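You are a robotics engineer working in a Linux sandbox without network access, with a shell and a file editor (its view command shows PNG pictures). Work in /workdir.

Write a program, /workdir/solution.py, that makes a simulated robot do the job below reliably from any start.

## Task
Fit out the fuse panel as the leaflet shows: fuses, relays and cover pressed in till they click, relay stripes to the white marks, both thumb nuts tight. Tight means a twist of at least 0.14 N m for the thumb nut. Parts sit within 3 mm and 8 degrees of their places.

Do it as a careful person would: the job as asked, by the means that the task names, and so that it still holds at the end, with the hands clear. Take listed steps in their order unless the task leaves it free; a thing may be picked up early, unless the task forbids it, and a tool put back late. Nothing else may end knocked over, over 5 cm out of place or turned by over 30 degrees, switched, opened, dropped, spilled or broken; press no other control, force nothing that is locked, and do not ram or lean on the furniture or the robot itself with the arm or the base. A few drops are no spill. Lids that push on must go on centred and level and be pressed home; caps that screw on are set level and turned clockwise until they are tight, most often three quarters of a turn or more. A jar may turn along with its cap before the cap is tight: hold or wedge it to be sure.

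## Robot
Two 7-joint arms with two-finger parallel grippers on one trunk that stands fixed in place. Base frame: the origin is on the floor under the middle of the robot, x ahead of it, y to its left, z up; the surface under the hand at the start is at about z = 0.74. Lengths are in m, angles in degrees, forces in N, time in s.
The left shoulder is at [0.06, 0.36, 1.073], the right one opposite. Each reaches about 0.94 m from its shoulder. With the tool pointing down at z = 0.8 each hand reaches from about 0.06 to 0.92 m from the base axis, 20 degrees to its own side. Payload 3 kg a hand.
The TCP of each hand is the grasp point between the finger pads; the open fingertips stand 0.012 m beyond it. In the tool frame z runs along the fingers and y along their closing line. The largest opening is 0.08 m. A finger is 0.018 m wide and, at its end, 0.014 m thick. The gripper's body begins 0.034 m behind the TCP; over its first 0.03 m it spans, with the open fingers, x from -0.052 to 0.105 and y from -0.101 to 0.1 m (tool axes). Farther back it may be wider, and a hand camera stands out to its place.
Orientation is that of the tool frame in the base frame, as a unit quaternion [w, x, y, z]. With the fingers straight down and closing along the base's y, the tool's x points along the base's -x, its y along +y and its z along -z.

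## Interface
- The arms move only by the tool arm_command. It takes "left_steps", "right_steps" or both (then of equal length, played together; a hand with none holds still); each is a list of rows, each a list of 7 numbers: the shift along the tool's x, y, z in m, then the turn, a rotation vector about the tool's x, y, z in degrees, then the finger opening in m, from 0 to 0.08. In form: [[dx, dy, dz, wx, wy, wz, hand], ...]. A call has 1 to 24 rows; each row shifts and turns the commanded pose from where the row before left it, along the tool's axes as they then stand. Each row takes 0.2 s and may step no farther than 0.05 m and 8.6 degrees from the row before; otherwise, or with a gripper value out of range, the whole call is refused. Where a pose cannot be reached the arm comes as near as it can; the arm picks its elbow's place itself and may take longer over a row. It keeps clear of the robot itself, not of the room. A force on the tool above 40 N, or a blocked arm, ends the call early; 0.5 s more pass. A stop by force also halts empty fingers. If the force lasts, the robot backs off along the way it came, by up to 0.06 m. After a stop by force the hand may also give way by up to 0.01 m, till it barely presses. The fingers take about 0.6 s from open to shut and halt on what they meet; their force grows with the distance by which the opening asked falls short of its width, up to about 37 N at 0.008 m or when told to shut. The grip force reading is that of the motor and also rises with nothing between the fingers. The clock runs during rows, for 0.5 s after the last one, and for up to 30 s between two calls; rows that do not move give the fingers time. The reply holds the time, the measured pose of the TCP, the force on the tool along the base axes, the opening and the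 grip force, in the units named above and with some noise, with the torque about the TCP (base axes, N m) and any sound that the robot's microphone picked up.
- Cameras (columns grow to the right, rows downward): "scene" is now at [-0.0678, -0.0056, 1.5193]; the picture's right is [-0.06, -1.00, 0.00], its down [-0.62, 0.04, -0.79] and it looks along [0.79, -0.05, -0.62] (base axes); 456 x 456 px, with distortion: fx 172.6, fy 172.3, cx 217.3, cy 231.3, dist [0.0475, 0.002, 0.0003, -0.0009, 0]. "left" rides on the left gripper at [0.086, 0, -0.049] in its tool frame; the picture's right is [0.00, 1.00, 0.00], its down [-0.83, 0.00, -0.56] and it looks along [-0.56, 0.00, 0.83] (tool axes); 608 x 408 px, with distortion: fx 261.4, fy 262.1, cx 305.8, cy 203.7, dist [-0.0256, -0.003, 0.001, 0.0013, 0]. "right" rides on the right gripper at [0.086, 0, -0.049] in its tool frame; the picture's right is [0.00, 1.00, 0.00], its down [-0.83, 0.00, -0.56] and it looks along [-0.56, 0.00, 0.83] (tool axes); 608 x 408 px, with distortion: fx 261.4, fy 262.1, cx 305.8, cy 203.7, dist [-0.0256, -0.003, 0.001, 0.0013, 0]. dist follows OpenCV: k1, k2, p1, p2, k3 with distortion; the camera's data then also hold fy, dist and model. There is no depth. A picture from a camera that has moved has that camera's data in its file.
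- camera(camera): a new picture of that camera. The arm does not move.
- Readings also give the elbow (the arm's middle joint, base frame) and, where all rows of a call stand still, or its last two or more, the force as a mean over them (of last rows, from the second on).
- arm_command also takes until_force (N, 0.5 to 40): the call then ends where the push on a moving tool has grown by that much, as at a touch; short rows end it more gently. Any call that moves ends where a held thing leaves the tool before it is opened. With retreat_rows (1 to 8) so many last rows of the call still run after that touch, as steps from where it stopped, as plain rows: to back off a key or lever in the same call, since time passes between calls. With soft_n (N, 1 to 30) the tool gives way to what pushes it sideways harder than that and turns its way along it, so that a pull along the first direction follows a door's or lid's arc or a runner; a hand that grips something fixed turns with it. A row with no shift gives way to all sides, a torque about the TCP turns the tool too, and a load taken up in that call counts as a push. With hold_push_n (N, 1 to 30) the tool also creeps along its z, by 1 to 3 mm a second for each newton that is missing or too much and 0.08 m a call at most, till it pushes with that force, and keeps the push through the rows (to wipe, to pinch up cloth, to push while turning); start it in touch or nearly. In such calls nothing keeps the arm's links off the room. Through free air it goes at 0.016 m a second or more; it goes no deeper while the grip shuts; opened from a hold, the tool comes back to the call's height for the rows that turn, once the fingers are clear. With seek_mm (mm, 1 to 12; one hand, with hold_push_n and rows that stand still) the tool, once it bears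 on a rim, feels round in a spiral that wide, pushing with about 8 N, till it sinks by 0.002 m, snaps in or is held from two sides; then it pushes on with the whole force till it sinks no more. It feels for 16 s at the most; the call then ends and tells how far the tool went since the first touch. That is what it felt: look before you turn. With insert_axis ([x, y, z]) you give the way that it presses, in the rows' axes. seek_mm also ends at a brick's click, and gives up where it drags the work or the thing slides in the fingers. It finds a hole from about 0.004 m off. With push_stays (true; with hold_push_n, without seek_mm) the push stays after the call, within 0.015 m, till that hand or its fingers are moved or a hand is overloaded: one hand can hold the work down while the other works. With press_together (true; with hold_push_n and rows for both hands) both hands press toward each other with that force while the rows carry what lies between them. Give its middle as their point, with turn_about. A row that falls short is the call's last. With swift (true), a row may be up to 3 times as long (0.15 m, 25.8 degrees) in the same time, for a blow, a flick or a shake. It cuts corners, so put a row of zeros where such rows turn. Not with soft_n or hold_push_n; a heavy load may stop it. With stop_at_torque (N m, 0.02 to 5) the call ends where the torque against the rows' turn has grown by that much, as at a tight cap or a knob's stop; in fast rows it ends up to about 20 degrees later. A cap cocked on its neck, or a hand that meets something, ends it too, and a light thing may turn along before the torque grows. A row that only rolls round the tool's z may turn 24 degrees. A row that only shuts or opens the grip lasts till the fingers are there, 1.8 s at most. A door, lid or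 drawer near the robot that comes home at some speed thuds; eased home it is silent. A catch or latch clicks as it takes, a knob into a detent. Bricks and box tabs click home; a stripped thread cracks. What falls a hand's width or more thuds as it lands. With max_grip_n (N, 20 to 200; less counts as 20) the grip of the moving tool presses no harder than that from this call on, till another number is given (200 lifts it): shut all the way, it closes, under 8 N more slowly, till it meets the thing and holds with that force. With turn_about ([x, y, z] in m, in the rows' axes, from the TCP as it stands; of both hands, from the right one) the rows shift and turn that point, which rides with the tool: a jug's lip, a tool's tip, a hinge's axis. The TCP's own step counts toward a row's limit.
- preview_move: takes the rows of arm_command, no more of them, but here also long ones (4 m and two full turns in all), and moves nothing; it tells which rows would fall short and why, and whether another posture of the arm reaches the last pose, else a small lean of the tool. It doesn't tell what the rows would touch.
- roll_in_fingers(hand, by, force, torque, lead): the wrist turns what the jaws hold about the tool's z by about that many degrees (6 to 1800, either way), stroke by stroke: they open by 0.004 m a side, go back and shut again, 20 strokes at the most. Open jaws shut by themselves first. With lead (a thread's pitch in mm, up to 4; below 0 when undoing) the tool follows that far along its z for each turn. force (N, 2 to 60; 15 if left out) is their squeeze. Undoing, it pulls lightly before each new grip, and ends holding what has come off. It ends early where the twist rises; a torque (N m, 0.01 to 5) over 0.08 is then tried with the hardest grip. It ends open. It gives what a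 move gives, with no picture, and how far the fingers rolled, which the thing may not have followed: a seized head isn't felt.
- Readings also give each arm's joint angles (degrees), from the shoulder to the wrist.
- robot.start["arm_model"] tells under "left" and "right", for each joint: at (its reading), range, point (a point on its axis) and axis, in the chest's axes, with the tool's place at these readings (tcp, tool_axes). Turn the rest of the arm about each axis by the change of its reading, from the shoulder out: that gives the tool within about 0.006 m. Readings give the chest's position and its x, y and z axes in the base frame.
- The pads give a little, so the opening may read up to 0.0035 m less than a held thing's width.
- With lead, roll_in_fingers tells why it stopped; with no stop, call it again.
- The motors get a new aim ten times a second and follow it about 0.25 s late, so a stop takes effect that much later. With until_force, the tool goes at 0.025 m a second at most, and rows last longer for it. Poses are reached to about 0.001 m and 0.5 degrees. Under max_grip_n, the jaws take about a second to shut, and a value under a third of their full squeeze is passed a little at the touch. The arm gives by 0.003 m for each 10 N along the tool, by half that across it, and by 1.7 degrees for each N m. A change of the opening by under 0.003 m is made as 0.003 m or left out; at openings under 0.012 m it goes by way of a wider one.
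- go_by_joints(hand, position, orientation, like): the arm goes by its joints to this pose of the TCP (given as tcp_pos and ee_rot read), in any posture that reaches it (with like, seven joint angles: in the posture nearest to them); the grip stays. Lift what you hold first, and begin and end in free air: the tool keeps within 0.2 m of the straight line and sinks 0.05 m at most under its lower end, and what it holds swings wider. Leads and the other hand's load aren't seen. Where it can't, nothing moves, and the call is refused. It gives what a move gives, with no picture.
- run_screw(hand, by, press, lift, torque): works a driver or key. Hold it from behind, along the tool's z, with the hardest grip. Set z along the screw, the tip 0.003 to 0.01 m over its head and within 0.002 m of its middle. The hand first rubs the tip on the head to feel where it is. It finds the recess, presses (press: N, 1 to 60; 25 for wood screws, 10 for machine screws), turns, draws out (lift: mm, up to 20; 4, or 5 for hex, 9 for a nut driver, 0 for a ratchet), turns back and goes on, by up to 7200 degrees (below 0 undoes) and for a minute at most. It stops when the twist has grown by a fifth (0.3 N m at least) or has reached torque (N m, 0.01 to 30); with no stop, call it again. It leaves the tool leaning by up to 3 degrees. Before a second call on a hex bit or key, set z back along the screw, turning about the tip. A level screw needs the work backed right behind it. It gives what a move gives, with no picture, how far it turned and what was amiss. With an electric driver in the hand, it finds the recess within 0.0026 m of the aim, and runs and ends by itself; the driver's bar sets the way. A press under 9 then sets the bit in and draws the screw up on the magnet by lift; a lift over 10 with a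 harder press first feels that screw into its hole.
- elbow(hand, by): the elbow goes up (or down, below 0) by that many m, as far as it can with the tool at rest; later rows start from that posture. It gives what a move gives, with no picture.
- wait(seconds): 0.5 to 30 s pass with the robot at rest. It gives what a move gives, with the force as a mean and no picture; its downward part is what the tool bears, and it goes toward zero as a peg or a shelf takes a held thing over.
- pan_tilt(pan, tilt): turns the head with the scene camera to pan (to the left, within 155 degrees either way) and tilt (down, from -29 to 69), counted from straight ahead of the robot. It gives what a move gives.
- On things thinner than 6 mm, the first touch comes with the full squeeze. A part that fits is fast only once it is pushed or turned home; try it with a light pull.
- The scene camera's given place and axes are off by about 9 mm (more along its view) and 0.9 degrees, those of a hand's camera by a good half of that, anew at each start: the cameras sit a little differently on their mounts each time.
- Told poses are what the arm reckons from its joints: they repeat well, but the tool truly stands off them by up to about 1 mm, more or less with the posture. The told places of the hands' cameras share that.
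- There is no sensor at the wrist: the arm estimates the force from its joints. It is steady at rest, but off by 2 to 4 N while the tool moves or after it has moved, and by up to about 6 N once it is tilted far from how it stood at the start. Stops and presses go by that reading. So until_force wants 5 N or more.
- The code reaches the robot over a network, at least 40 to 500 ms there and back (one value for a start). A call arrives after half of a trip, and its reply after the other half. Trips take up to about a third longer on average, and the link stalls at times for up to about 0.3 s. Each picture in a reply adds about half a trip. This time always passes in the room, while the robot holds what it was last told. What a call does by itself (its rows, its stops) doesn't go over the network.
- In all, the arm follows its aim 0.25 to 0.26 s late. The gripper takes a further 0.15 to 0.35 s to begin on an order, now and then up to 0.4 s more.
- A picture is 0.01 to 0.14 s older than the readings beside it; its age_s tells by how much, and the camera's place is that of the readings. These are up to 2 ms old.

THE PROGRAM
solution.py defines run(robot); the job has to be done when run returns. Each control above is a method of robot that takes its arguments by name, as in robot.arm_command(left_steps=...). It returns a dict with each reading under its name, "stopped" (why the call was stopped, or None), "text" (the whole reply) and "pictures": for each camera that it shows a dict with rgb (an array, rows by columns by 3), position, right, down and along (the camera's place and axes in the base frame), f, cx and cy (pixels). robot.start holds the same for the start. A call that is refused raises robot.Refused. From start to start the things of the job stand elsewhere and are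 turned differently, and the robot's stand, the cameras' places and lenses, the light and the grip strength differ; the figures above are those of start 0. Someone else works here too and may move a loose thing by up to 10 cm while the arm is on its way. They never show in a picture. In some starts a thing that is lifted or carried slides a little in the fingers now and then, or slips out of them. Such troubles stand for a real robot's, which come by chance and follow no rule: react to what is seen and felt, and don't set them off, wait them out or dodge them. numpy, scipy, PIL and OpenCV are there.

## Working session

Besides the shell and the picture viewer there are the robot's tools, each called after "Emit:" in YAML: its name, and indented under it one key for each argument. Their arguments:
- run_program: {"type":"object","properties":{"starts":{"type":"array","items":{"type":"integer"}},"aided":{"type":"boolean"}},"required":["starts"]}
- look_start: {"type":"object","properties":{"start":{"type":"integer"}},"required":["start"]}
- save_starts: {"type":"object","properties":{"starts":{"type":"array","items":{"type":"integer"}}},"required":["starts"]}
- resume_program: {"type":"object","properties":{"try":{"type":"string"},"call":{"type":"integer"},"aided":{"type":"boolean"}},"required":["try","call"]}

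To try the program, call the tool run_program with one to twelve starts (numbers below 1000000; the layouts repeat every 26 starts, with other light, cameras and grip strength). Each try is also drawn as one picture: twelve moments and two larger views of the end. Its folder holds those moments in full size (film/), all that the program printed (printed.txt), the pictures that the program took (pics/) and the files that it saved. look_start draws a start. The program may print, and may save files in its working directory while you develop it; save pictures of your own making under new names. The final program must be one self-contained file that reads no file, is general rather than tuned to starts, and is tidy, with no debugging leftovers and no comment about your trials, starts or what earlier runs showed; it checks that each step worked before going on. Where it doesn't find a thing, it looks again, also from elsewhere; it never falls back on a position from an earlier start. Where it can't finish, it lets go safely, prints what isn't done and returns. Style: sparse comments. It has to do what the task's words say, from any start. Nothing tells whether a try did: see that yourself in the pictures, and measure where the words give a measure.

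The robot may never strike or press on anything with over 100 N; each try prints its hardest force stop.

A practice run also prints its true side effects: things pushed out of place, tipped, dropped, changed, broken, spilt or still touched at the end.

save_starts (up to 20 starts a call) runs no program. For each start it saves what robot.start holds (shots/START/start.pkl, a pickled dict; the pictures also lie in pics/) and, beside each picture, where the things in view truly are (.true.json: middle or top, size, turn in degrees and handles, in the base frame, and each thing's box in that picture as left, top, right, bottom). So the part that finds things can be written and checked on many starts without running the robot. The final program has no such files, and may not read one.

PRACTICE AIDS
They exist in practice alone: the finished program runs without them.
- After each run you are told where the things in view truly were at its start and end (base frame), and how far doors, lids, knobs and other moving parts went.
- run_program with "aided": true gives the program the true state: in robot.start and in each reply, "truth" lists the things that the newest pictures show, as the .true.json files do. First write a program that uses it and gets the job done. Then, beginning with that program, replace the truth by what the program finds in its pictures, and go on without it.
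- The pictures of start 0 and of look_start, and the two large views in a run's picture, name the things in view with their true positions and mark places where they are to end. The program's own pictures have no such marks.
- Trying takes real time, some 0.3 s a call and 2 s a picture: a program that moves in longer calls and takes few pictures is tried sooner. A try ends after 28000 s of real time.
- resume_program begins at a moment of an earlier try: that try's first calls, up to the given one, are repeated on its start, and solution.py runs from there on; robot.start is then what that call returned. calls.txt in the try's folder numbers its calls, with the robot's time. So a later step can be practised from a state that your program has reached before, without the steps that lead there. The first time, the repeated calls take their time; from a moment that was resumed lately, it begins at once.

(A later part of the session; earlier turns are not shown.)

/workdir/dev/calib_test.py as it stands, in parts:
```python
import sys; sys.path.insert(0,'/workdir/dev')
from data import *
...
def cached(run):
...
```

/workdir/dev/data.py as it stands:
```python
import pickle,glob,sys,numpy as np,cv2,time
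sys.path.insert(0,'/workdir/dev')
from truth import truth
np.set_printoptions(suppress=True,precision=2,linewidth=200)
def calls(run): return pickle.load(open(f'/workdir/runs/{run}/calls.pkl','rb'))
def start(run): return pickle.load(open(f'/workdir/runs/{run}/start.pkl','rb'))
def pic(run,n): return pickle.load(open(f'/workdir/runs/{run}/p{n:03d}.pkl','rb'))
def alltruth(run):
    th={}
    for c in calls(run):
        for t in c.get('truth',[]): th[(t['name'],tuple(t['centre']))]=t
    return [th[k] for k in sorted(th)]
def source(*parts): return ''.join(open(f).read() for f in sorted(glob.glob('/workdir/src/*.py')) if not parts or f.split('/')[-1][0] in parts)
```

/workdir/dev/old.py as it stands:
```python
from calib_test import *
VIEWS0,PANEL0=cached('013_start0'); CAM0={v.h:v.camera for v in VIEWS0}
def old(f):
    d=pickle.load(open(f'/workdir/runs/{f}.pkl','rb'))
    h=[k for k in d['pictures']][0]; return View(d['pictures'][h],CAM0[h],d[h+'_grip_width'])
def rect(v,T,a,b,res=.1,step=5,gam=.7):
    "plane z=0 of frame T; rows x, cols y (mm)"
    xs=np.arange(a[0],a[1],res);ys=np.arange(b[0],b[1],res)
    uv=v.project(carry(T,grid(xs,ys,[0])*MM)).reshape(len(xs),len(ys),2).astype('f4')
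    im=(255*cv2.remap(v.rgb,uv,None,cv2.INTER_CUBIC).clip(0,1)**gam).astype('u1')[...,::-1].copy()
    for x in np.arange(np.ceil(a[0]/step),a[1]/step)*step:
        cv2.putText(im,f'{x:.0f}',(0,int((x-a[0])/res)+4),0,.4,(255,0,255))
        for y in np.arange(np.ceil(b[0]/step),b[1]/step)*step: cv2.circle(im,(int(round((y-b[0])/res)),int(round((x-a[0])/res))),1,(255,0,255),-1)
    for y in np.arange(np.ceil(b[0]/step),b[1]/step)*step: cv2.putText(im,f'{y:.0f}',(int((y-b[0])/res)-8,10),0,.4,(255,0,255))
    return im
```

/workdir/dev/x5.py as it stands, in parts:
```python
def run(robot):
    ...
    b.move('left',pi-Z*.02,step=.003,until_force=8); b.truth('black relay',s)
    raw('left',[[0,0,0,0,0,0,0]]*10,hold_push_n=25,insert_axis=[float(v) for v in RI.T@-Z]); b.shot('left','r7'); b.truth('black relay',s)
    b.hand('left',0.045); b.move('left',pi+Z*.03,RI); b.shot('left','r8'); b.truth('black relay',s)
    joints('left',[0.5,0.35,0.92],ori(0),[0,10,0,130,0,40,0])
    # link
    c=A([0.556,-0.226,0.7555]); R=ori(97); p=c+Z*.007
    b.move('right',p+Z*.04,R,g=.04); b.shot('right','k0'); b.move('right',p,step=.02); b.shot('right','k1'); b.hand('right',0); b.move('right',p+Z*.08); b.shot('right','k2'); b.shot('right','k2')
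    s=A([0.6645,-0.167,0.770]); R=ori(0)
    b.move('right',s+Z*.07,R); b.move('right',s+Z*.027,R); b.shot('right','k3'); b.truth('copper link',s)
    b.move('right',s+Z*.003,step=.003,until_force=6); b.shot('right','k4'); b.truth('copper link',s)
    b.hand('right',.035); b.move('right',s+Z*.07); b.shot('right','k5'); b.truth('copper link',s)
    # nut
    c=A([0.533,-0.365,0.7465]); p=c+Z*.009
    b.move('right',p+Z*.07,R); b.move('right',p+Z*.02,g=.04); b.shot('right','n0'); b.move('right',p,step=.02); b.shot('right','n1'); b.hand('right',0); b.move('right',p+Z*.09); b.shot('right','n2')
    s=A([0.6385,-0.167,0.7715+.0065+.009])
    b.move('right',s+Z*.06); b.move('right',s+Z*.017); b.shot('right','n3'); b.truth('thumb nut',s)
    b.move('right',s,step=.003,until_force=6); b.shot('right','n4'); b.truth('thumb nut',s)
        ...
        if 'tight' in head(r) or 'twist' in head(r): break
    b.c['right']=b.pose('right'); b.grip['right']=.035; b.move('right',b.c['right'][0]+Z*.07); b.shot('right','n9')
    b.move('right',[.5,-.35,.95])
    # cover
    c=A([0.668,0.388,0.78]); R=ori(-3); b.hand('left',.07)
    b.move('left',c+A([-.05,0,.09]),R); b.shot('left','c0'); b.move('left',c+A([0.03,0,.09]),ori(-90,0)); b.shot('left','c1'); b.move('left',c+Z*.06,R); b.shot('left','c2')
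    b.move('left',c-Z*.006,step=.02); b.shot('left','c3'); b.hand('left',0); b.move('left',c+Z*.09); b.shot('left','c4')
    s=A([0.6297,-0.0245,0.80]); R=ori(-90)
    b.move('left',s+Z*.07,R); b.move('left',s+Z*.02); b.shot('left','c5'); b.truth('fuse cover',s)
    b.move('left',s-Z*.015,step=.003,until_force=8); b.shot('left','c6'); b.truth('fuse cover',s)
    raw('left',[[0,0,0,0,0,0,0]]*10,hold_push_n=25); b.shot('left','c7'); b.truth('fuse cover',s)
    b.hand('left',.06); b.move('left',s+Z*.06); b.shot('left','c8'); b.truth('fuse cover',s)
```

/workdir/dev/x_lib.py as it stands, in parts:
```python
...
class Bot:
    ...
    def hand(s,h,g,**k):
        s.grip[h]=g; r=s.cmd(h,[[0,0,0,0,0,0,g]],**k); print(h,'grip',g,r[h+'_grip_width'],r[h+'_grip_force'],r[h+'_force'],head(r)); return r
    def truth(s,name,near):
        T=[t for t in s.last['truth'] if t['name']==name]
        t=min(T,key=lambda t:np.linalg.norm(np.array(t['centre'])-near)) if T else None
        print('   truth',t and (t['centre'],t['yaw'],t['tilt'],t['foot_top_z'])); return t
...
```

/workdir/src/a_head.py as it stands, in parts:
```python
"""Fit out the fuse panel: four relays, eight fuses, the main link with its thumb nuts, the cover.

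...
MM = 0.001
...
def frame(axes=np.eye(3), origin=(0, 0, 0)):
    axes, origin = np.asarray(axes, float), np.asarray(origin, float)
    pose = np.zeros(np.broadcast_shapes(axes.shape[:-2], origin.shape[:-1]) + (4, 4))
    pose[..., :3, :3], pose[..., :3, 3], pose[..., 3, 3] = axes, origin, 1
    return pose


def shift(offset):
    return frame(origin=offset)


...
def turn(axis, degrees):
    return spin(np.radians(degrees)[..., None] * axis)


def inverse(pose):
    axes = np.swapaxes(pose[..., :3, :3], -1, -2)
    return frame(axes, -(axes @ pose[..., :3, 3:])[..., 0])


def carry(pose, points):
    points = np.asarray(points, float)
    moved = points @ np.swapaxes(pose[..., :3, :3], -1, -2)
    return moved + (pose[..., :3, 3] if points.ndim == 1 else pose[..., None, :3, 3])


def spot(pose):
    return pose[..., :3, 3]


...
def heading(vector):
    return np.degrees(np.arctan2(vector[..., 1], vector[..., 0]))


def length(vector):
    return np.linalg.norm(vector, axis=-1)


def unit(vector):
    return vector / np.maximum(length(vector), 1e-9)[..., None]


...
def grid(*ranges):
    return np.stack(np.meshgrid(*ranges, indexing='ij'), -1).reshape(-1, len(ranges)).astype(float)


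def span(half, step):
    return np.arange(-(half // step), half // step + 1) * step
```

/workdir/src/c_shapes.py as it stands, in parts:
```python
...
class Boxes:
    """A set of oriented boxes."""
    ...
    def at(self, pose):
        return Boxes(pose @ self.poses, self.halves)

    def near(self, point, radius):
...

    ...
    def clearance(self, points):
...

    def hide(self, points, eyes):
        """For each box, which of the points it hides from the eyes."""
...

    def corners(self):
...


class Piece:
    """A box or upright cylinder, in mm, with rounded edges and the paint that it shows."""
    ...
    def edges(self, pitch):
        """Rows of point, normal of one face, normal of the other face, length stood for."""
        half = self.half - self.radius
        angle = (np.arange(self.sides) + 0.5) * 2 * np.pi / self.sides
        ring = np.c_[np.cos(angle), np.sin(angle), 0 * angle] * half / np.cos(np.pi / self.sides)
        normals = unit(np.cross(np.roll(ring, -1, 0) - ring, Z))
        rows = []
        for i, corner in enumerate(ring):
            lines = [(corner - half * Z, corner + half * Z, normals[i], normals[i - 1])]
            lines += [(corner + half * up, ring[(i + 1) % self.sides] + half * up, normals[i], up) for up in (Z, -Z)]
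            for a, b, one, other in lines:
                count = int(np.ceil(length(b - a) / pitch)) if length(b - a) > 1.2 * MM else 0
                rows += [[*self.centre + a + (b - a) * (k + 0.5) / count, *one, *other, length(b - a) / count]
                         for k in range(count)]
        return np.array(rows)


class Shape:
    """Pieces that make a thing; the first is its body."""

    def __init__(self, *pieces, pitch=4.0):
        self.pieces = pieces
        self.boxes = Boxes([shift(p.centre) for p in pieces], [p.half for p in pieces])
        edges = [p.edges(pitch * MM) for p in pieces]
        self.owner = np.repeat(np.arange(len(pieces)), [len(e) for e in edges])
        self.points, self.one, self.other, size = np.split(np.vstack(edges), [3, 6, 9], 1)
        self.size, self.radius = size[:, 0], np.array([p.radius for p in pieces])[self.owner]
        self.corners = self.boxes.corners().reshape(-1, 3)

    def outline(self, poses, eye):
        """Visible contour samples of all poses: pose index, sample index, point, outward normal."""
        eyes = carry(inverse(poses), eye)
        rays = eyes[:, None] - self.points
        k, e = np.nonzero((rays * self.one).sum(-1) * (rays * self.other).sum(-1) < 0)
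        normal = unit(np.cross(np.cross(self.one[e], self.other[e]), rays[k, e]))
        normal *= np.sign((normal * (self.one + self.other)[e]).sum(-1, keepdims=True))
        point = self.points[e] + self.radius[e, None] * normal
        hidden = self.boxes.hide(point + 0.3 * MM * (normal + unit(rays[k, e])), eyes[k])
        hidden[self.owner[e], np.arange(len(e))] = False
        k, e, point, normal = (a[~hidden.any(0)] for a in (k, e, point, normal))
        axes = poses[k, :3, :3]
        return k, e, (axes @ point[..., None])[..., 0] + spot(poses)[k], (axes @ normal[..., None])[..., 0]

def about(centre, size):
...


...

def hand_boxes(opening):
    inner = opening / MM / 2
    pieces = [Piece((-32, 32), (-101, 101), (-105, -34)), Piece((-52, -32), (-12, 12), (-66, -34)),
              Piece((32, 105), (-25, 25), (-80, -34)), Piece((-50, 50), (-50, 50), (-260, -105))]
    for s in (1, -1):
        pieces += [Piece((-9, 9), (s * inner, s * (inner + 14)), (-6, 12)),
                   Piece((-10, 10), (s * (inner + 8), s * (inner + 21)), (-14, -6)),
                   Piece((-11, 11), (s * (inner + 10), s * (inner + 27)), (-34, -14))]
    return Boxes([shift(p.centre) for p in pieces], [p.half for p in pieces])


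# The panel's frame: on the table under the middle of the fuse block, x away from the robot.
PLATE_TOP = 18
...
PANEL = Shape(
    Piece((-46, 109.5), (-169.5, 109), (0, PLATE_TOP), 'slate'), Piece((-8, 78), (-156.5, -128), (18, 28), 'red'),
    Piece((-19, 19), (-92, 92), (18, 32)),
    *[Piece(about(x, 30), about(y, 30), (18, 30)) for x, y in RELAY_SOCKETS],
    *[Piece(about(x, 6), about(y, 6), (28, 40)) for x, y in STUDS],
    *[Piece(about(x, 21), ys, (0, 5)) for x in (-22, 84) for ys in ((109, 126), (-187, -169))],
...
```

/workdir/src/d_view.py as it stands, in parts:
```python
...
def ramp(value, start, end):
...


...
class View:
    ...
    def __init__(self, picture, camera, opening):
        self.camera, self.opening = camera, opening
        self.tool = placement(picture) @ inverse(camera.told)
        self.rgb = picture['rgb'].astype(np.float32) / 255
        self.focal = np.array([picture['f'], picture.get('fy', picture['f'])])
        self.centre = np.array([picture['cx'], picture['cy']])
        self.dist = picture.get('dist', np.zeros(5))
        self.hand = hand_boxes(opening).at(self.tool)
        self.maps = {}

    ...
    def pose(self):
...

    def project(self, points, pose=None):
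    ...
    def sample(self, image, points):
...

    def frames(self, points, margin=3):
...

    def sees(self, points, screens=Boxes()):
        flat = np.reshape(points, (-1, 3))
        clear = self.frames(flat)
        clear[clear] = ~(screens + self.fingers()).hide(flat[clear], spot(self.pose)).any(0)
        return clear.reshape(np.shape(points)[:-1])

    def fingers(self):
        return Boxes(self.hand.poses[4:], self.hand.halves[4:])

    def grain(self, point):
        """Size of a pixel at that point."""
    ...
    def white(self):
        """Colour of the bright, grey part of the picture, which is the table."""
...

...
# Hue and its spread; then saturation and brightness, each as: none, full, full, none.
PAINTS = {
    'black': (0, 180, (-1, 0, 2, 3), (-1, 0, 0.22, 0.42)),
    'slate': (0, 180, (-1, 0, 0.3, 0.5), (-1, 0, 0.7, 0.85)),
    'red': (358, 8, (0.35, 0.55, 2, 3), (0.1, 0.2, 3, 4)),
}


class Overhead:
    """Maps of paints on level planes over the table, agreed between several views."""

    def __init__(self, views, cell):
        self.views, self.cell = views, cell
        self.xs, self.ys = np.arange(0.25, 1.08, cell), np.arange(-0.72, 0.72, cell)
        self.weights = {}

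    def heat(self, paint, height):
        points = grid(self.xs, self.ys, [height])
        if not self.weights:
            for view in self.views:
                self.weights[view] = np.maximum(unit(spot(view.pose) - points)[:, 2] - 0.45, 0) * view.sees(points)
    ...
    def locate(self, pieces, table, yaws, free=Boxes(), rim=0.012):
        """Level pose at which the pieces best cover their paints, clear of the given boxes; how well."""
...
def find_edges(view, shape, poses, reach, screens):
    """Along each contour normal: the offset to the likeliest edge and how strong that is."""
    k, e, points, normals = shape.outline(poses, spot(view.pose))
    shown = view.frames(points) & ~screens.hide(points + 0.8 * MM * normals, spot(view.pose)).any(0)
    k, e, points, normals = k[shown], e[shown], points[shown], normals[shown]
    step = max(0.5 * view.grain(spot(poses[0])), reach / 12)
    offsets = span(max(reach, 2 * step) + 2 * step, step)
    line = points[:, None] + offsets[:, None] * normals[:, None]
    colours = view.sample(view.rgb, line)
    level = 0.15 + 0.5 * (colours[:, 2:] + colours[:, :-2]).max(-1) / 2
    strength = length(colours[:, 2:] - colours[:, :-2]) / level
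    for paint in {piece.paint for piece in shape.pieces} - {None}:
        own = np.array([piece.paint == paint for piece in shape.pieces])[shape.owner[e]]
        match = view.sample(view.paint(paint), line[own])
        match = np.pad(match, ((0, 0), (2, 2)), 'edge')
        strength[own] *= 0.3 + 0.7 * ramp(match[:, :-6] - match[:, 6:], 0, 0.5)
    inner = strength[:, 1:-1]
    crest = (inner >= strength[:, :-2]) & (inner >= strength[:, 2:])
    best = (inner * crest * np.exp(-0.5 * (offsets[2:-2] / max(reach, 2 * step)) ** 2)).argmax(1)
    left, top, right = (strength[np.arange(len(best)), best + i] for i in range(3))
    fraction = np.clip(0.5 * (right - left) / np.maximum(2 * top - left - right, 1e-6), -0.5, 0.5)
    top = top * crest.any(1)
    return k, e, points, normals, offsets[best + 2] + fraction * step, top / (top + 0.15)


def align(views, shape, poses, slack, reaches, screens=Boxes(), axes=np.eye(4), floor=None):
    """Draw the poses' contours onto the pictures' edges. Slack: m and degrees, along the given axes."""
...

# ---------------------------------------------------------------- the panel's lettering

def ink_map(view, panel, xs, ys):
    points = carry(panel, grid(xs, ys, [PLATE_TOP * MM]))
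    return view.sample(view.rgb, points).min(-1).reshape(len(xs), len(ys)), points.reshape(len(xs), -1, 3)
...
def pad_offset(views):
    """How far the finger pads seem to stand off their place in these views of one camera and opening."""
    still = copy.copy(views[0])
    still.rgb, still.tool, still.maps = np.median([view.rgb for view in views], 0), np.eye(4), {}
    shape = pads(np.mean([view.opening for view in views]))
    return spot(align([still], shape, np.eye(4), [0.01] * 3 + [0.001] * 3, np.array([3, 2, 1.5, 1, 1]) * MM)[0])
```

View /workdir/tmp/m.png

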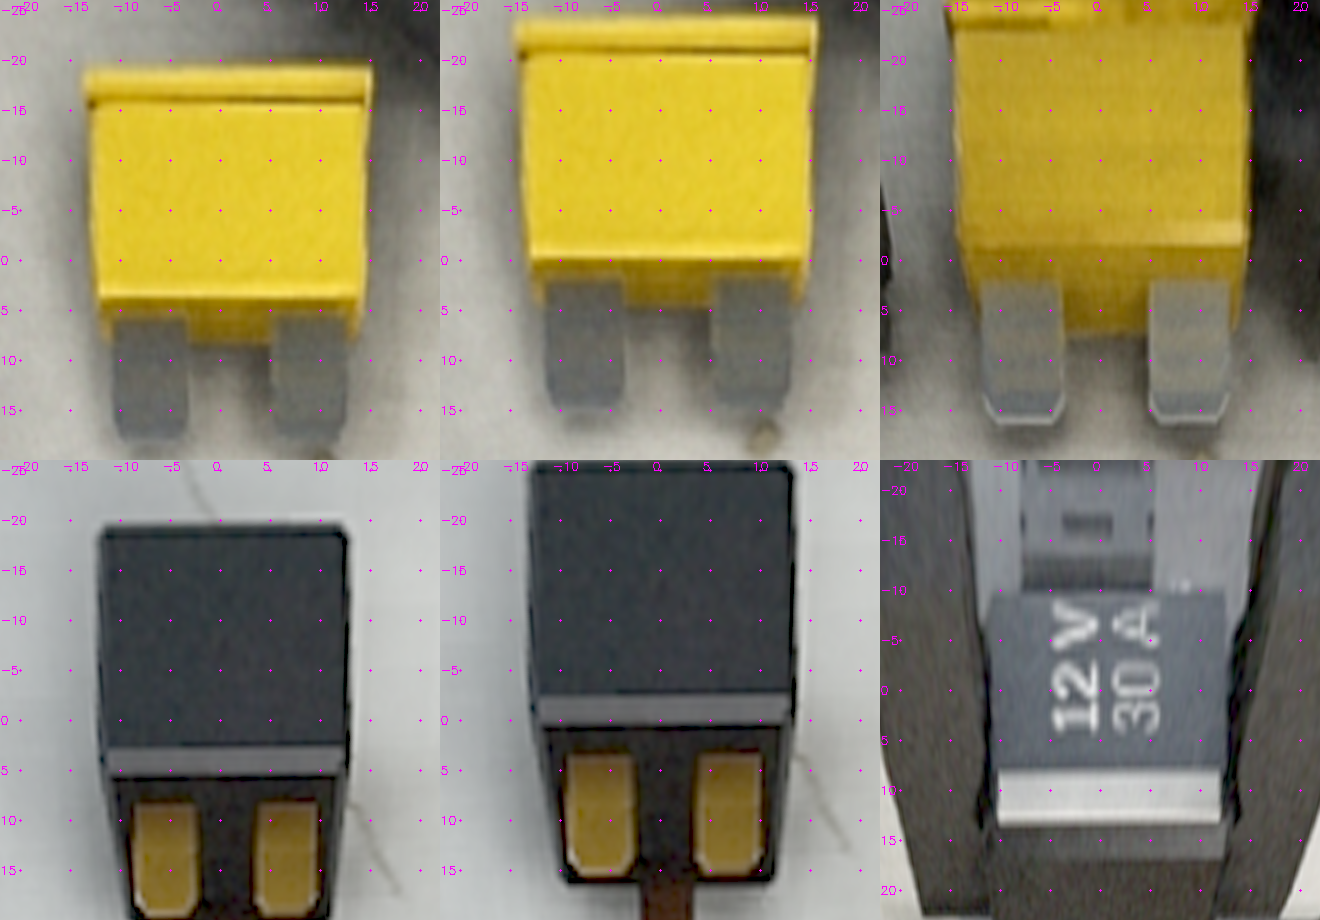

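```bash
cd /workdir
python3 - <<'EOF'
s=open('src/c_shapes.py').read()
s=s.replace('''        return np.array(rows)


class Shape:''','''        return np.array(rows)

    def faces(self):
        """Rows of point, normal, area stood for."""
        rows = []
        for axis, side in itertools.product(range(3), (1, -1)):
            normal, across = side * np.eye(3)[axis], np.delete(np.eye(3) * self.half, axis, 0)
            area = 4 * length(across).prod()
            if self.paint and length(across).min() > MM and (self.sides == 4 or axis == 2):
                spots = grid(*[[-0.6, 0, 0.6] if length(a) > 6 * MM else [-0.4, 0.4] for a in across]) @ across
                rows += [[*self.centre + normal * self.half + p, *normal, area / len(spots)] for p in spots]
        return np.reshape(rows, (-1, 7))


class Shape:''')
s=s.replace('''        self.corners = self.boxes.corners().reshape(-1, 3)
''','''        self.corners = self.boxes.corners().reshape(-1, 3)
        faces = [p.faces() for p in pieces]
        self.face_owner = np.repeat(np.arange(len(pieces)), [len(f) for f in faces])
        self.face_points, self.face_normals, self.areas = np.split(np.vstack(faces), [3, 6], 1)
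        self.paints = np.array([p.paint or '' for p in pieces])

    def surface(self, poses, eye):
        """Visible face samples of all poses: pose index, sample index, point, area as seen."""
        eyes = carry(inverse(poses), eye)
        facing = (unit(eyes[:, None] - self.face_points) * self.face_normals).sum(-1)
        k, f = np.nonzero(facing > 0.15)
        shown = ~self.boxes.hide(self.face_points[f] + 0.02 * MM * self.face_normals[f], eyes[k]).any(0)
        k, f = k[shown], f[shown]
        return k, f, carry(poses, self.face_points)[k, f], self.areas[f, 0] * facing[k, f]
''')
s+='''
# Parts have their origin in the body's middle and z pointing the way they go in.
def fuse_shape(colour):
    return Shape(Piece((-4, 4), (-14, 14), (-11, 11), colour, 1.5),
                 Piece((-4.5, 4.5), (-14.5, 14.5), (-11, -8), colour, 0.9),
                 *[Piece((-0.5, 0.5), about(y, 7.5), (11, 22.7)) for y in (8.4, -8.4)])


def relay_shape(colour):
    blades = [Piece(about(x, 1), about(y, 6.3), (12, 23.7), 'blade') for x, y in ((7, 0), (-7, 6), (-7, -6))]
    return Shape(Piece((-13, 13), (-13, 13), (-12, 12), colour, 2.2), *blades,
                 Piece((7, 11), (-11, 11), (-12.1, -12), 'white'))


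def hole(x, diameter, z):
    return Piece(about(x, diameter), about(0, diameter), about(z, 0.1), sides=8)


NUT = Shape(Piece((-10.2, 10.2), (-10.2, 10.2), (-4.5, 4.5), 'brass', 0.6, 20),
            Piece((-7, 7), (-7, 7), (4.5, 8.5), sides=12), hole(0, 6.6, -4.55))
LINK = Shape(Piece((-38, 38), (-10, 10), (-1.4, 1.4), 'copper'), hole(26, 7.5, -1.45), hole(-26, 7.5, -1.45))
COVER = Shape(Piece((-96.5, 96.5), (-22.5, 22.5), (-20, 20), 'glass'), pitch=8)
FUSE_RACK = Shape(Piece((-56, 56), (-82, 82), (0, 4), 'wood'),
                  *[Piece(about(x, 39), (-79, 79), (4, 18)) for x in (32, -32)], pitch=12)
RELAY_RACK = Shape(Piece((-56, 56), (-55, 55), (0, 4), 'wood'),
                   *[Piece(about(x, 31), about(y, 30), (4, 17)) for x, y in grid([-32, 32], [-30, 30])], pitch=10)
LINK_REST = Shape(Piece((-50, 50), (-16, 16), (0, 4), 'wood'), Piece((-47, 47), (-7, 7), (4, 14)), pitch=8)

'''
open('src/c_shapes.py','w').write(s)
s=open('src/d_view.py').read()
a=s.index("PAINTS = {"); b=s.index("class Overhead")
s=s[:a]+'''PAINTS = {
    'black': (0, 180, (-1, 0, 2, 3), (-1, 0, 0.22, 0.42)),
    'slate': (0, 180, (-1, 0, 0.3, 0.5), (-1, 0, 0.7, 0.85)),
    'white': (0, 180, (-1, 0, 0.15, 0.35), (0.3, 0.55, 3, 4)),
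    'glass': (198, 12, (0.04, 0.08, 0.22, 0.32), (0.3, 0.5, 3, 4)),
    'red': (358, 6, (0.3, 0.55, 2, 3), (0.12, 0.25, 3, 4)),
    'orange': (24, 5, (0.45, 0.7, 2, 3), (0.35, 0.7, 3, 4)),
    'yellow': (51, 5, (0.3, 0.6, 2, 3), (0.2, 0.45, 3, 4)),
    'green': (135, 15, (0.2, 0.45, 2, 3), (0.08, 0.18, 3, 4)),
    'blue': (221, 10, (0.3, 0.55, 2, 3), (0.06, 0.16, 3, 4)),
    'brown': (19, 5, (0.2, 0.42, 2, 3), (0.03, 0.08, 0.65, 0.9)),
    'copper': (22, 6, (0.3, 0.55, 2, 3), (0.15, 0.3, 3, 4)),
    'brass': (40, 6, (0.45, 0.68, 2, 3), (0.08, 0.2, 3, 4)),
    'blade': (36, 7, (0.25, 0.5, 2, 3), (0.08, 0.25, 3, 4)),
    'wood': (33, 9, (0.15, 0.3, 2, 3), (0.1, 0.25, 3, 4)),
}


'''+s[b:]
s=s.replace('''    for paint in {piece.paint for piece in shape.pieces} - {None}:
        own = np.array([piece.paint == paint for piece in shape.pieces])[shape.owner[e]]
        match = view.sample(view.paint(paint), line[own])
        match = np.pad(match, ((0, 0), (2, 2)), 'edge')
        strength[own] *= 0.3 + 0.7 * ramp(match[:, :-6] - match[:, 6:], 0, 0.5)
''','''    for paint in set(shape.paints) - {''}:
        own = shape.paints[shape.owner[e]] == paint
        match = np.pad(view.sample(view.paint(paint), line[own]), ((0, 0), (3, 3)), 'edge')
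        strength[own] *= 0.25 + 0.75 * ramp(match[:, :-8] - match[:, 8:], 0, 0.5)
''')
s=s.replace("    shown = view.frames(points) & ~screens.hide(points + 0.8 * MM * normals, spot(view.pose)).any(0)\n","    shown = view.sees(points + 0.8 * MM * normals, screens)\n")
s=s.replace("still.rgb, still.tool, still.maps = np.median([view.rgb for view in views], 0), np.eye(4), {}","still.rgb, still.maps = np.median([view.rgb for view in views], 0), {}\n    still.tool, still.fingers = np.eye(4), Boxes()")
s=s.replace("        self.hand = hand_boxes(opening).at(self.tool)\n","        self.fingers = finger_boxes(opening).at(self.tool)\n").replace("screens + self.fingers()","screens + self.fingers")
s=s.replace('''    def fingers(self):
        return Boxes(self.hand.poses[4:], self.hand.halves[4:])

''','')
s=s.replace('''

# ---------------------------------------------------------------- the panel's lettering
''','''

def rate(views, shape, poses, screens=Boxes()):
    """Evidence for each pose from edges and paints; near 1 for a perfect match, below 0 for none."""
    count, (edges, fill, shown) = len(poses), np.zeros((3, len(poses)))
    body = shape.pieces[0].half
    girth, area = 8 * length(body) / 3 ** 0.5 * 1.3, 2 * (body * np.roll(body, 1)).sum()
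    for view in views:
        grain = np.hypot(view.grain(spot(poses[0])), 0.6 * MM)
        k, e, _, _, offset, strength = find_edges(view, shape, poses, 1.5 * grain, screens)
        edges += np.bincount(k, shape.size[e] * (strength / (1 + (offset / grain) ** 2) - 0.3), count) / girth
        k, f, points, areas = shape.surface(poses, spot(view.pose))
        areas = areas * view.sees(points, screens) / area * np.where(shape.face_owner[f] == 0, 1, 2)
        for paint in set(shape.paints) - {''}:
            own = shape.paints[shape.face_owner[f]] == paint
            fill += np.bincount(k[own], areas[own] * (view.sample(view.paint(paint), points[own]) - 0.5), count)
        shown += view.sees(spot(poses), screens)
    return (edges + fill) / np.maximum(shown.max(), 1)


# ---------------------------------------------------------------- the panel's lettering
''')
open('src/d_view.py','w').write(s)
s=open('src/c_shapes.py').read()
a=s.index('def hand_boxes'); b=s.index("# The panel's frame")
s=s[:a]+'''def boxes_of(pieces):
    return Boxes([shift(p.centre) for p in pieces], [p.half for p in pieces])


def finger_boxes(opening):
    layers = [(9, 0, 14, -5.5, 10), (9.5, 8, 19, -12, -5.5), (10, 12, 25, -19, -12), (11, 3, 27, -34, -19)]
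    return boxes_of([Piece((-x, x), side * (opening / MM / 2 + np.array([a, b])), (top, bottom))
                     for side in (1, -1) for x, a, b, top, bottom in layers])


'''+s[b:]
s=s.replace("self.boxes = Boxes([shift(p.centre) for p in pieces], [p.half for p in pieces])","self.boxes = boxes_of(pieces)")
open('src/c_shapes.py','w').write(s)
EOF
cat > src/e_find.py <<'EOF'

# ---------------------------------------------------------------- finding parts

CUBE = frame(Rotation.create_group('O').as_matrix())
LYING, ON_EDGE, UPRIGHT = turn(Y, 90), turn(X, 90), turn(X, 180)
LEVEL = np.array([0.01, 0.01, 0.004, 4, 4, 25])
FREE = np.array([0.01, 0.01, 0.01, 20, 20, 25])


class Kind:
    """A sort of part: its shape, the ways it can rest, and the turns that leave its body looking alike."""

    def __init__(self, name, shape, rests, yaws, twins):
        self.name, self.shape, self.twins = name, shape, np.reshape(twins, (-1, 4, 4))
        self.family = name.split()[-1]
        self.body = Shape(shape.pieces[0], pitch=5 if self.family != 'cover' else 10)
        self.paint = shape.pieces[0].paint
        self.rests = np.array([turn(Z, yaw) @ rest for rest in rests for yaw in yaws])
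        self.height = -carry(rests[0], shape.corners)[:, 2].min()


def fuse(colour):
    return Kind(colour + ' fuse', fuse_shape(colour), [LYING, ON_EDGE, UPRIGHT], range(0, 180, 30),
                turn(X, [0, 90, 180, 270]))


def relay(colour):
    return Kind(colour + ' relay', relay_shape(colour), [LYING, turn(Y, 65), turn(Y, 115)], range(0, 180, 22), CUBE)


FUSES = {colour: fuse(colour) for colour in ('green', 'yellow', 'orange', 'blue', 'red')}
RELAYS = {colour: relay(colour) for colour in ('black', 'blue', 'brown')}
THUMB_NUT = Kind('thumb nut', NUT, [UPRIGHT], [0], turn(X, [0, 180]))
MAIN_LINK = Kind('copper link', LINK, [UPRIGHT], range(0, 180, 15), turn(X, [0, 180]))
FUSE_COVER = Kind('fuse cover', COVER, [UPRIGHT], range(0, 180, 8), np.eye(4))


class Part:
    def __init__(self, kind, pose, merit):
        self.kind, self.pose, self.merit = kind, pose, merit

    @property
    def boxes(self):
        return self.kind.shape.boxes.at(self.pose)


def best_views(views, point, screens, count=4):
    ring = point + grid([-0.008, 0.008], [-0.008, 0.008], [0.003])
    worth = [view.sees(ring, screens).mean() ** 2 * unit(spot(view.pose) - point)[2] / view.grain(point)
             for view in views]
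    return [views[i] for i in np.argsort(worth)[::-1][:count] if worth[i] > 0.25 * max(worth)]


def focus(views, kind, point, table):
    """The point near this one at which the kind's paint gathers in all the views."""
    points = grid(point[0] + span(0.015, 0.003), point[1] + span(0.015, 0.003),
                  table + kind.height + np.arange(0, 0.026, 0.003))
    ball = grid(*[span(0.0081, 0.004)] * 2, [0])
    ball = ball[length(ball) < 0.01]
    agreement = -2 * (points[:, 2] - table)
    for view in views:
        cloud = points[:, None] + 1.4 * ball @ view.pose[:3, :3].T
        agreement += view.sample(view.paint(kind.paint), cloud).mean(1) / len(views)
    return points[agreement.argmax()]


def identify(views, kind, point, table, screens, hint=None):
    """The part of this kind that best explains the views near the point."""
    screens = screens.near(point, 0.06)
    views = best_views(views, point, screens)
    if not views:
        return Part(kind, shift(point), -1)
    poses = shift(point if kind.family in ('link', 'cover') else focus(views, kind, point, table)) @ kind.rests
    if hint is not None:
        poses = np.vstack([poses, hint[None]])
    poses = align(views, kind.body, poses, LEVEL, np.array([6, 5, 4]) * MM, screens, floor=table)
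    poses = poses[np.argsort(-rate(views, kind.body, poses, screens))[:6]]
    poses = np.vstack([align(views, kind.body, poses, slack, np.array([4, 3, 2, 1.5]) * MM, screens, floor=table)
                       for slack in (LEVEL, FREE)])
    poses = poses[rate(views, kind.body, poses, screens).argmax()] @ kind.twins
    poses = poses[np.argsort(-rate(views, kind.shape, poses, screens))[:5]]
    poses = align(views, kind.shape, poses, FREE, np.array([3, 2, 1.5, 1]) * MM, screens, floor=table)
    merits = rate(views, kind.shape, poses, screens)
    return Part(kind, poses[merits.argmax()], merits.max())


def blobs(overhead, kind, table, screens, count):
    """Places where a patch of the kind's paint and size stands out."""
    heat = overhead.heat(kind.paint, table + max(kind.height, 0.008))
    points = grid(overhead.xs, overhead.ys, [table + kind.height]).reshape(*heat.shape, 3)
    inner, outer = (cv2.GaussianBlur(heat, (0, 0), size / overhead.cell) for size in (0.006, 0.02))
    response = inner - outer
    peaks = (response == cv2.dilate(response, np.ones((7, 7)))) & (response > 0.1)
    points = points[peaks][np.argsort(-response[peaks])]
    return points[screens.clearance(points * [1, 1, 0] + Z * (table + 0.012)) > 0][:count]

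EOF
cat > dev/find_test.py <<'EOF'
from calib_test import *
exec(source('e'))
KINDS=[(FUSES['green'],2),(FUSES['yellow'],3),(FUSES['orange'],1),(FUSES['blue'],1),(FUSES['red'],1),(RELAYS['black'],2),(RELAYS['blue'],1),(RELAYS['brown'],1),(THUMB_NUT,2)]
def centre(p):
    c=p.kind.shape.corners; return carry(p.pose,(c.min(0)+c.max(0))/2)
def draw(v,items,scale=2,crop=None):
    im=cv2.resize((v.rgb*255).astype('u1')[...,::-1],None,fx=scale,fy=scale,interpolation=cv2.INTER_CUBIC)
    for sh,P in items:
        k,e,p,n=sh.outline(P[None],spot(v.pose)); p=p[v.frames(p)]
        for u in (v.project(p)+.5)*scale-.5: cv2.circle(im,tuple(np.round(u).astype(int)),1,(255,0,255),-1)
    if crop is not None:
        c,half=crop; u=(v.project(c)+.5)*scale; h=half/v.grain(c)*scale
        im=cv2.resize(cv2.getRectSubPix(im,(int(2*h),int(2*h)),tuple(map(float,u))),(200,200))
    return im[::-1,::-1].copy()
if __name__=='__main__':
  for s in map(int,sys.argv[1:]):
    views,panel=cached(f'013_start{s}'); table=panel[2,3]; t=time.time(); T=truth(s)
    ov=Overhead(views,.003); fixed=PANEL.boxes.at(panel); racks=[]
    for sh,yaws in((FUSE_RACK,range(-90,90,5)),(RELAY_RACK,range(-45,45,5))):
        P,q=ov.locate(sh.pieces[:1],table,yaws,fixed); P=align(best_views(views,spot(P)+Z*.02,Boxes()),sh,P,[.01,.01,1e-4,.01,.01,5],np.array([6,4,2,2])*MM)[0]
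        fixed=fixed+sh.boxes.at(P); print(s,'rack',spot(P)*1e3,round(heading(P[:3,0]),1),round(q,2),end=' ')
    print(round(time.time()-t,1))
    for kind,n in KINDS:
        ps=[identify(views,kind,p,table,fixed) for p in blobs(ov,kind,table,fixed,n+3)]
        row=[]
        for p in sorted(ps,key=lambda p:-p.merit):
            tt=min([t for t in T if t['name']==kind.name],key=lambda t:length(t['centre']-centre(p))); d=length(tt['centre']-centre(p))*1e3
            tilt=np.degrees(np.arccos(-p.pose[2,2])); dy=(heading(p.pose[:3,2])-tt['yaw']+90)%180-90
            row.append(f"{p.merit:.2f} d{d:.1f} t{tilt-tt['tilt']:.0f} y{dy:.0f}" if d<15 else f"({p.merit:.2f} @{spot(p.pose)[0]:.2f},{spot(p.pose)[1]:.2f})")
        print('  ',kind.name,' | '.join(row))
    print('  time',round(time.time()-t,1))
EOF
python3 dev/find_test.py 0 1
```

```text
0 rack [645.   235.39 739.24] 0.0 0.78 0 rack [ 694.84 -315.95  739.23] -0.1 0.87 2.0
   green fuse 1.45 d1.5 t1 y-0 | 1.27 d1.1 t-0 y-0 | (-0.01 @0.75,-0.02)
   yellow fuse 1.13 d1.9 t6 y0 | 1.11 d14.3 t-30 y28 | 1.09 d1.7 t7 y2 | (0.13 @0.76,-0.03)
   orange fuse 1.17 d1.6 t1 y-0 | (-0.06 @0.55,-0.20) | (-0.08 @0.56,-0.24) | (-0.15 @0.73,-0.32)
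   blue fuse 1.48 d1.4 t1 y0 | (0.96 @0.81,-0.16) | (0.04 @0.75,-0.01) | (-0.19 @1.04,0.03)
   red fuse 1.24 d1.1 t2 y1 | (0.45 @0.78,0.04) | (0.39 @0.77,-0.11) | (-1.00 @0.76,-0.16)
   black relay 1.23 d0.8 t1 y0 | 1.07 d1.4 t-0 y-0 | (-0.07 @1.09,-0.15) | (-0.09 @1.09,0.15) | (-0.15 @1.05,0.09)
   blue relay 1.02 d0.9 t-1 y-0 | (0.13 @0.46,0.21) | (-0.15 @1.02,0.05) | (-0.18 @0.75,-0.01)
   brown relay 1.03 d1.9 t2 y-1 | (0.15 @0.55,-0.21) | (0.09 @0.55,-0.25) | (-0.10 @0.90,-0.03)
   thumb nut 0.83 d1.4 t1 y-16 | 0.75 d1.1 t6 y85 | (0.18 @0.51,0.67) | (0.14 @0.69,0.66) | (0.05 @0.80,0.01)
  time 7.1
1 rack [694.57 335.44 739.61] 0.1 0.81 1 rack [ 745.51 -215.05  739.62] 0.1 0.89 1.8
   green fuse 1.28 d1.2 t2 y-1 | 1.24 d0.3 t3 y1 | (0.00 @0.80,0.08)
   yellow fuse 1.27 d0.9 t0 y0 | 1.20 d0.8 t-1 y0 | 0.95 d12.7 t-15 y-0 | (-0.11 @0.80,0.08)
   orange fuse (0.05 @0.83,-0.11) | (-0.12 @0.64,-0.19) | (-0.24 @0.78,-0.22) | (-1.04 @0.70,0.27)
   blue fuse 1.49 d0.8 t1 y-0 | (0.87 @0.47,-0.32) | (0.16 @0.80,0.09) | (-0.38 @0.93,-0.17)
   red fuse 1.09 d12.4 t-15 y75 | (0.20 @0.81,-0.05) | (0.08 @0.83,0.12) | (-1.00 @0.81,-0.06)
   black relay 1.13 d0.9 t0 y0 | 1.07 d0.8 t1 y10 | (0.03 @0.80,-0.02) | (-0.33 @1.05,0.08) | (-0.55 @0.78,0.61)
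   blue relay 0.89 d0.8 t-1 y-0 | (0.12 @0.48,0.07) | (-0.21 @1.00,-0.05) | (-0.24 @0.80,0.10)
   brown relay 1.12 d0.8 t1 y0 | (0.12 @0.64,-0.16) | (-0.03 @0.64,-0.20) | (-0.18 @0.91,-0.20)
   thumb nut 0.75 d2.0 t11 y88 | 0.70 d0.4 t3 y75 | (0.15 @0.81,0.07) | (0.13 @0.90,0.25) | (0.11 @0.59,0.45)
  time 6.9
```

```bash
cd /workdir && cat > tmp/t.py <<'EOF'
import sys; sys.path.insert(0,'/workdir/dev')
from old import *
out=[]
vs=[v for v in VIEWS0]
def plane(x0,tilt): return shift([x0,.005,.74])@turn(Z,1)@turn(Y,tilt)
best=[]
for tilt in np.arange(20,40,1.):
  for x0 in np.arange(.858,.874,.001):
    P=carry(plane(x0,tilt),grid([0],np.arange(-.19,.19,.002),np.arange(.02,.2,.002)))
    S=[]
    for v in vs:
        ok=v.frames(P)
        if ok.mean()<.3 : continue
        g=v.sample(v.rgb,P).mean(-1).reshape(190,-1); g=g-cv2.GaussianBlur(g,(0,0),3); S.append((g*ok.reshape(190,-1)).ravel())
    S=np.array(S); best.append((((S.sum(0)**2).sum()-(S**2).sum())/(S**2).sum(),tilt,x0))
print(sorted(best)[-3:]); _,tilt,x0=max(best)
ys=np.arange(.24,-.24,-.0006); zs=np.arange(.33,-.02,-.0006)
P=carry(plane(x0,tilt),grid([0],ys,zs)).reshape(len(ys),len(zs),3).transpose(1,0,2)
S=[]
for v in vs+[old(f'004_start0/{n}') for n in ('l0','l1','l2') if __import__('os').path.exists(f'runs/004_start0/{n}.pkl')]:
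    g=v.sample(v.rgb,P)/v.white(); g[~v.sees(P)]=np.nan; S.append(g)
im=(np.nan_to_num(np.nanmedian(S,0))*220).clip(0,255).astype('u1')[...,::-1].copy()
for y in np.arange(-200,201,50):
    for z in np.arange(0,301,50):
        u=(int((.24-y*MM)/.0006),int((.33-z*MM)/.0006)); cv2.circle(im,u,2,(255,0,255),-1); cv2.putText(im,f'{y},{z}',(u[0]+2,u[1]-2),0,.3,(255,0,0))
cv2.imwrite('tmp/m.png',im)
EOF
python3 tmp/t.py 2>&1 | grep -v Warn
```

```text
[(np.float32(2.7889748), np.float64(33.0), np.float64(0.858)), (np.float32(2.8472242), np.float64(32.0), np.float64(0.859)), (np.float32(2.879869), np.float64(31.0), np.float64(0.86))]
Traceback (most recent call last):
  File "/workdir/tmp/t.py", line 20, in <module>
    for v in vs+[old(f'004_start0/{n}') for n in ('l0','l1','l2') if __import__('os').path.exists(f'runs/004_start0/{n}.pkl')]:
                 ~~~^^^^^^^^^^^^^^^^^^^
  File "/workdir/dev/old.py", line 5, in old
    h=[k for k in d['pictures']][0]; return View(d['pictures'][h],CAM0[h],d[h+'_grip_width'])
                                                                          ~^^^^^^^^^^^^^^^^^
KeyError: 'left_grip_width'
```

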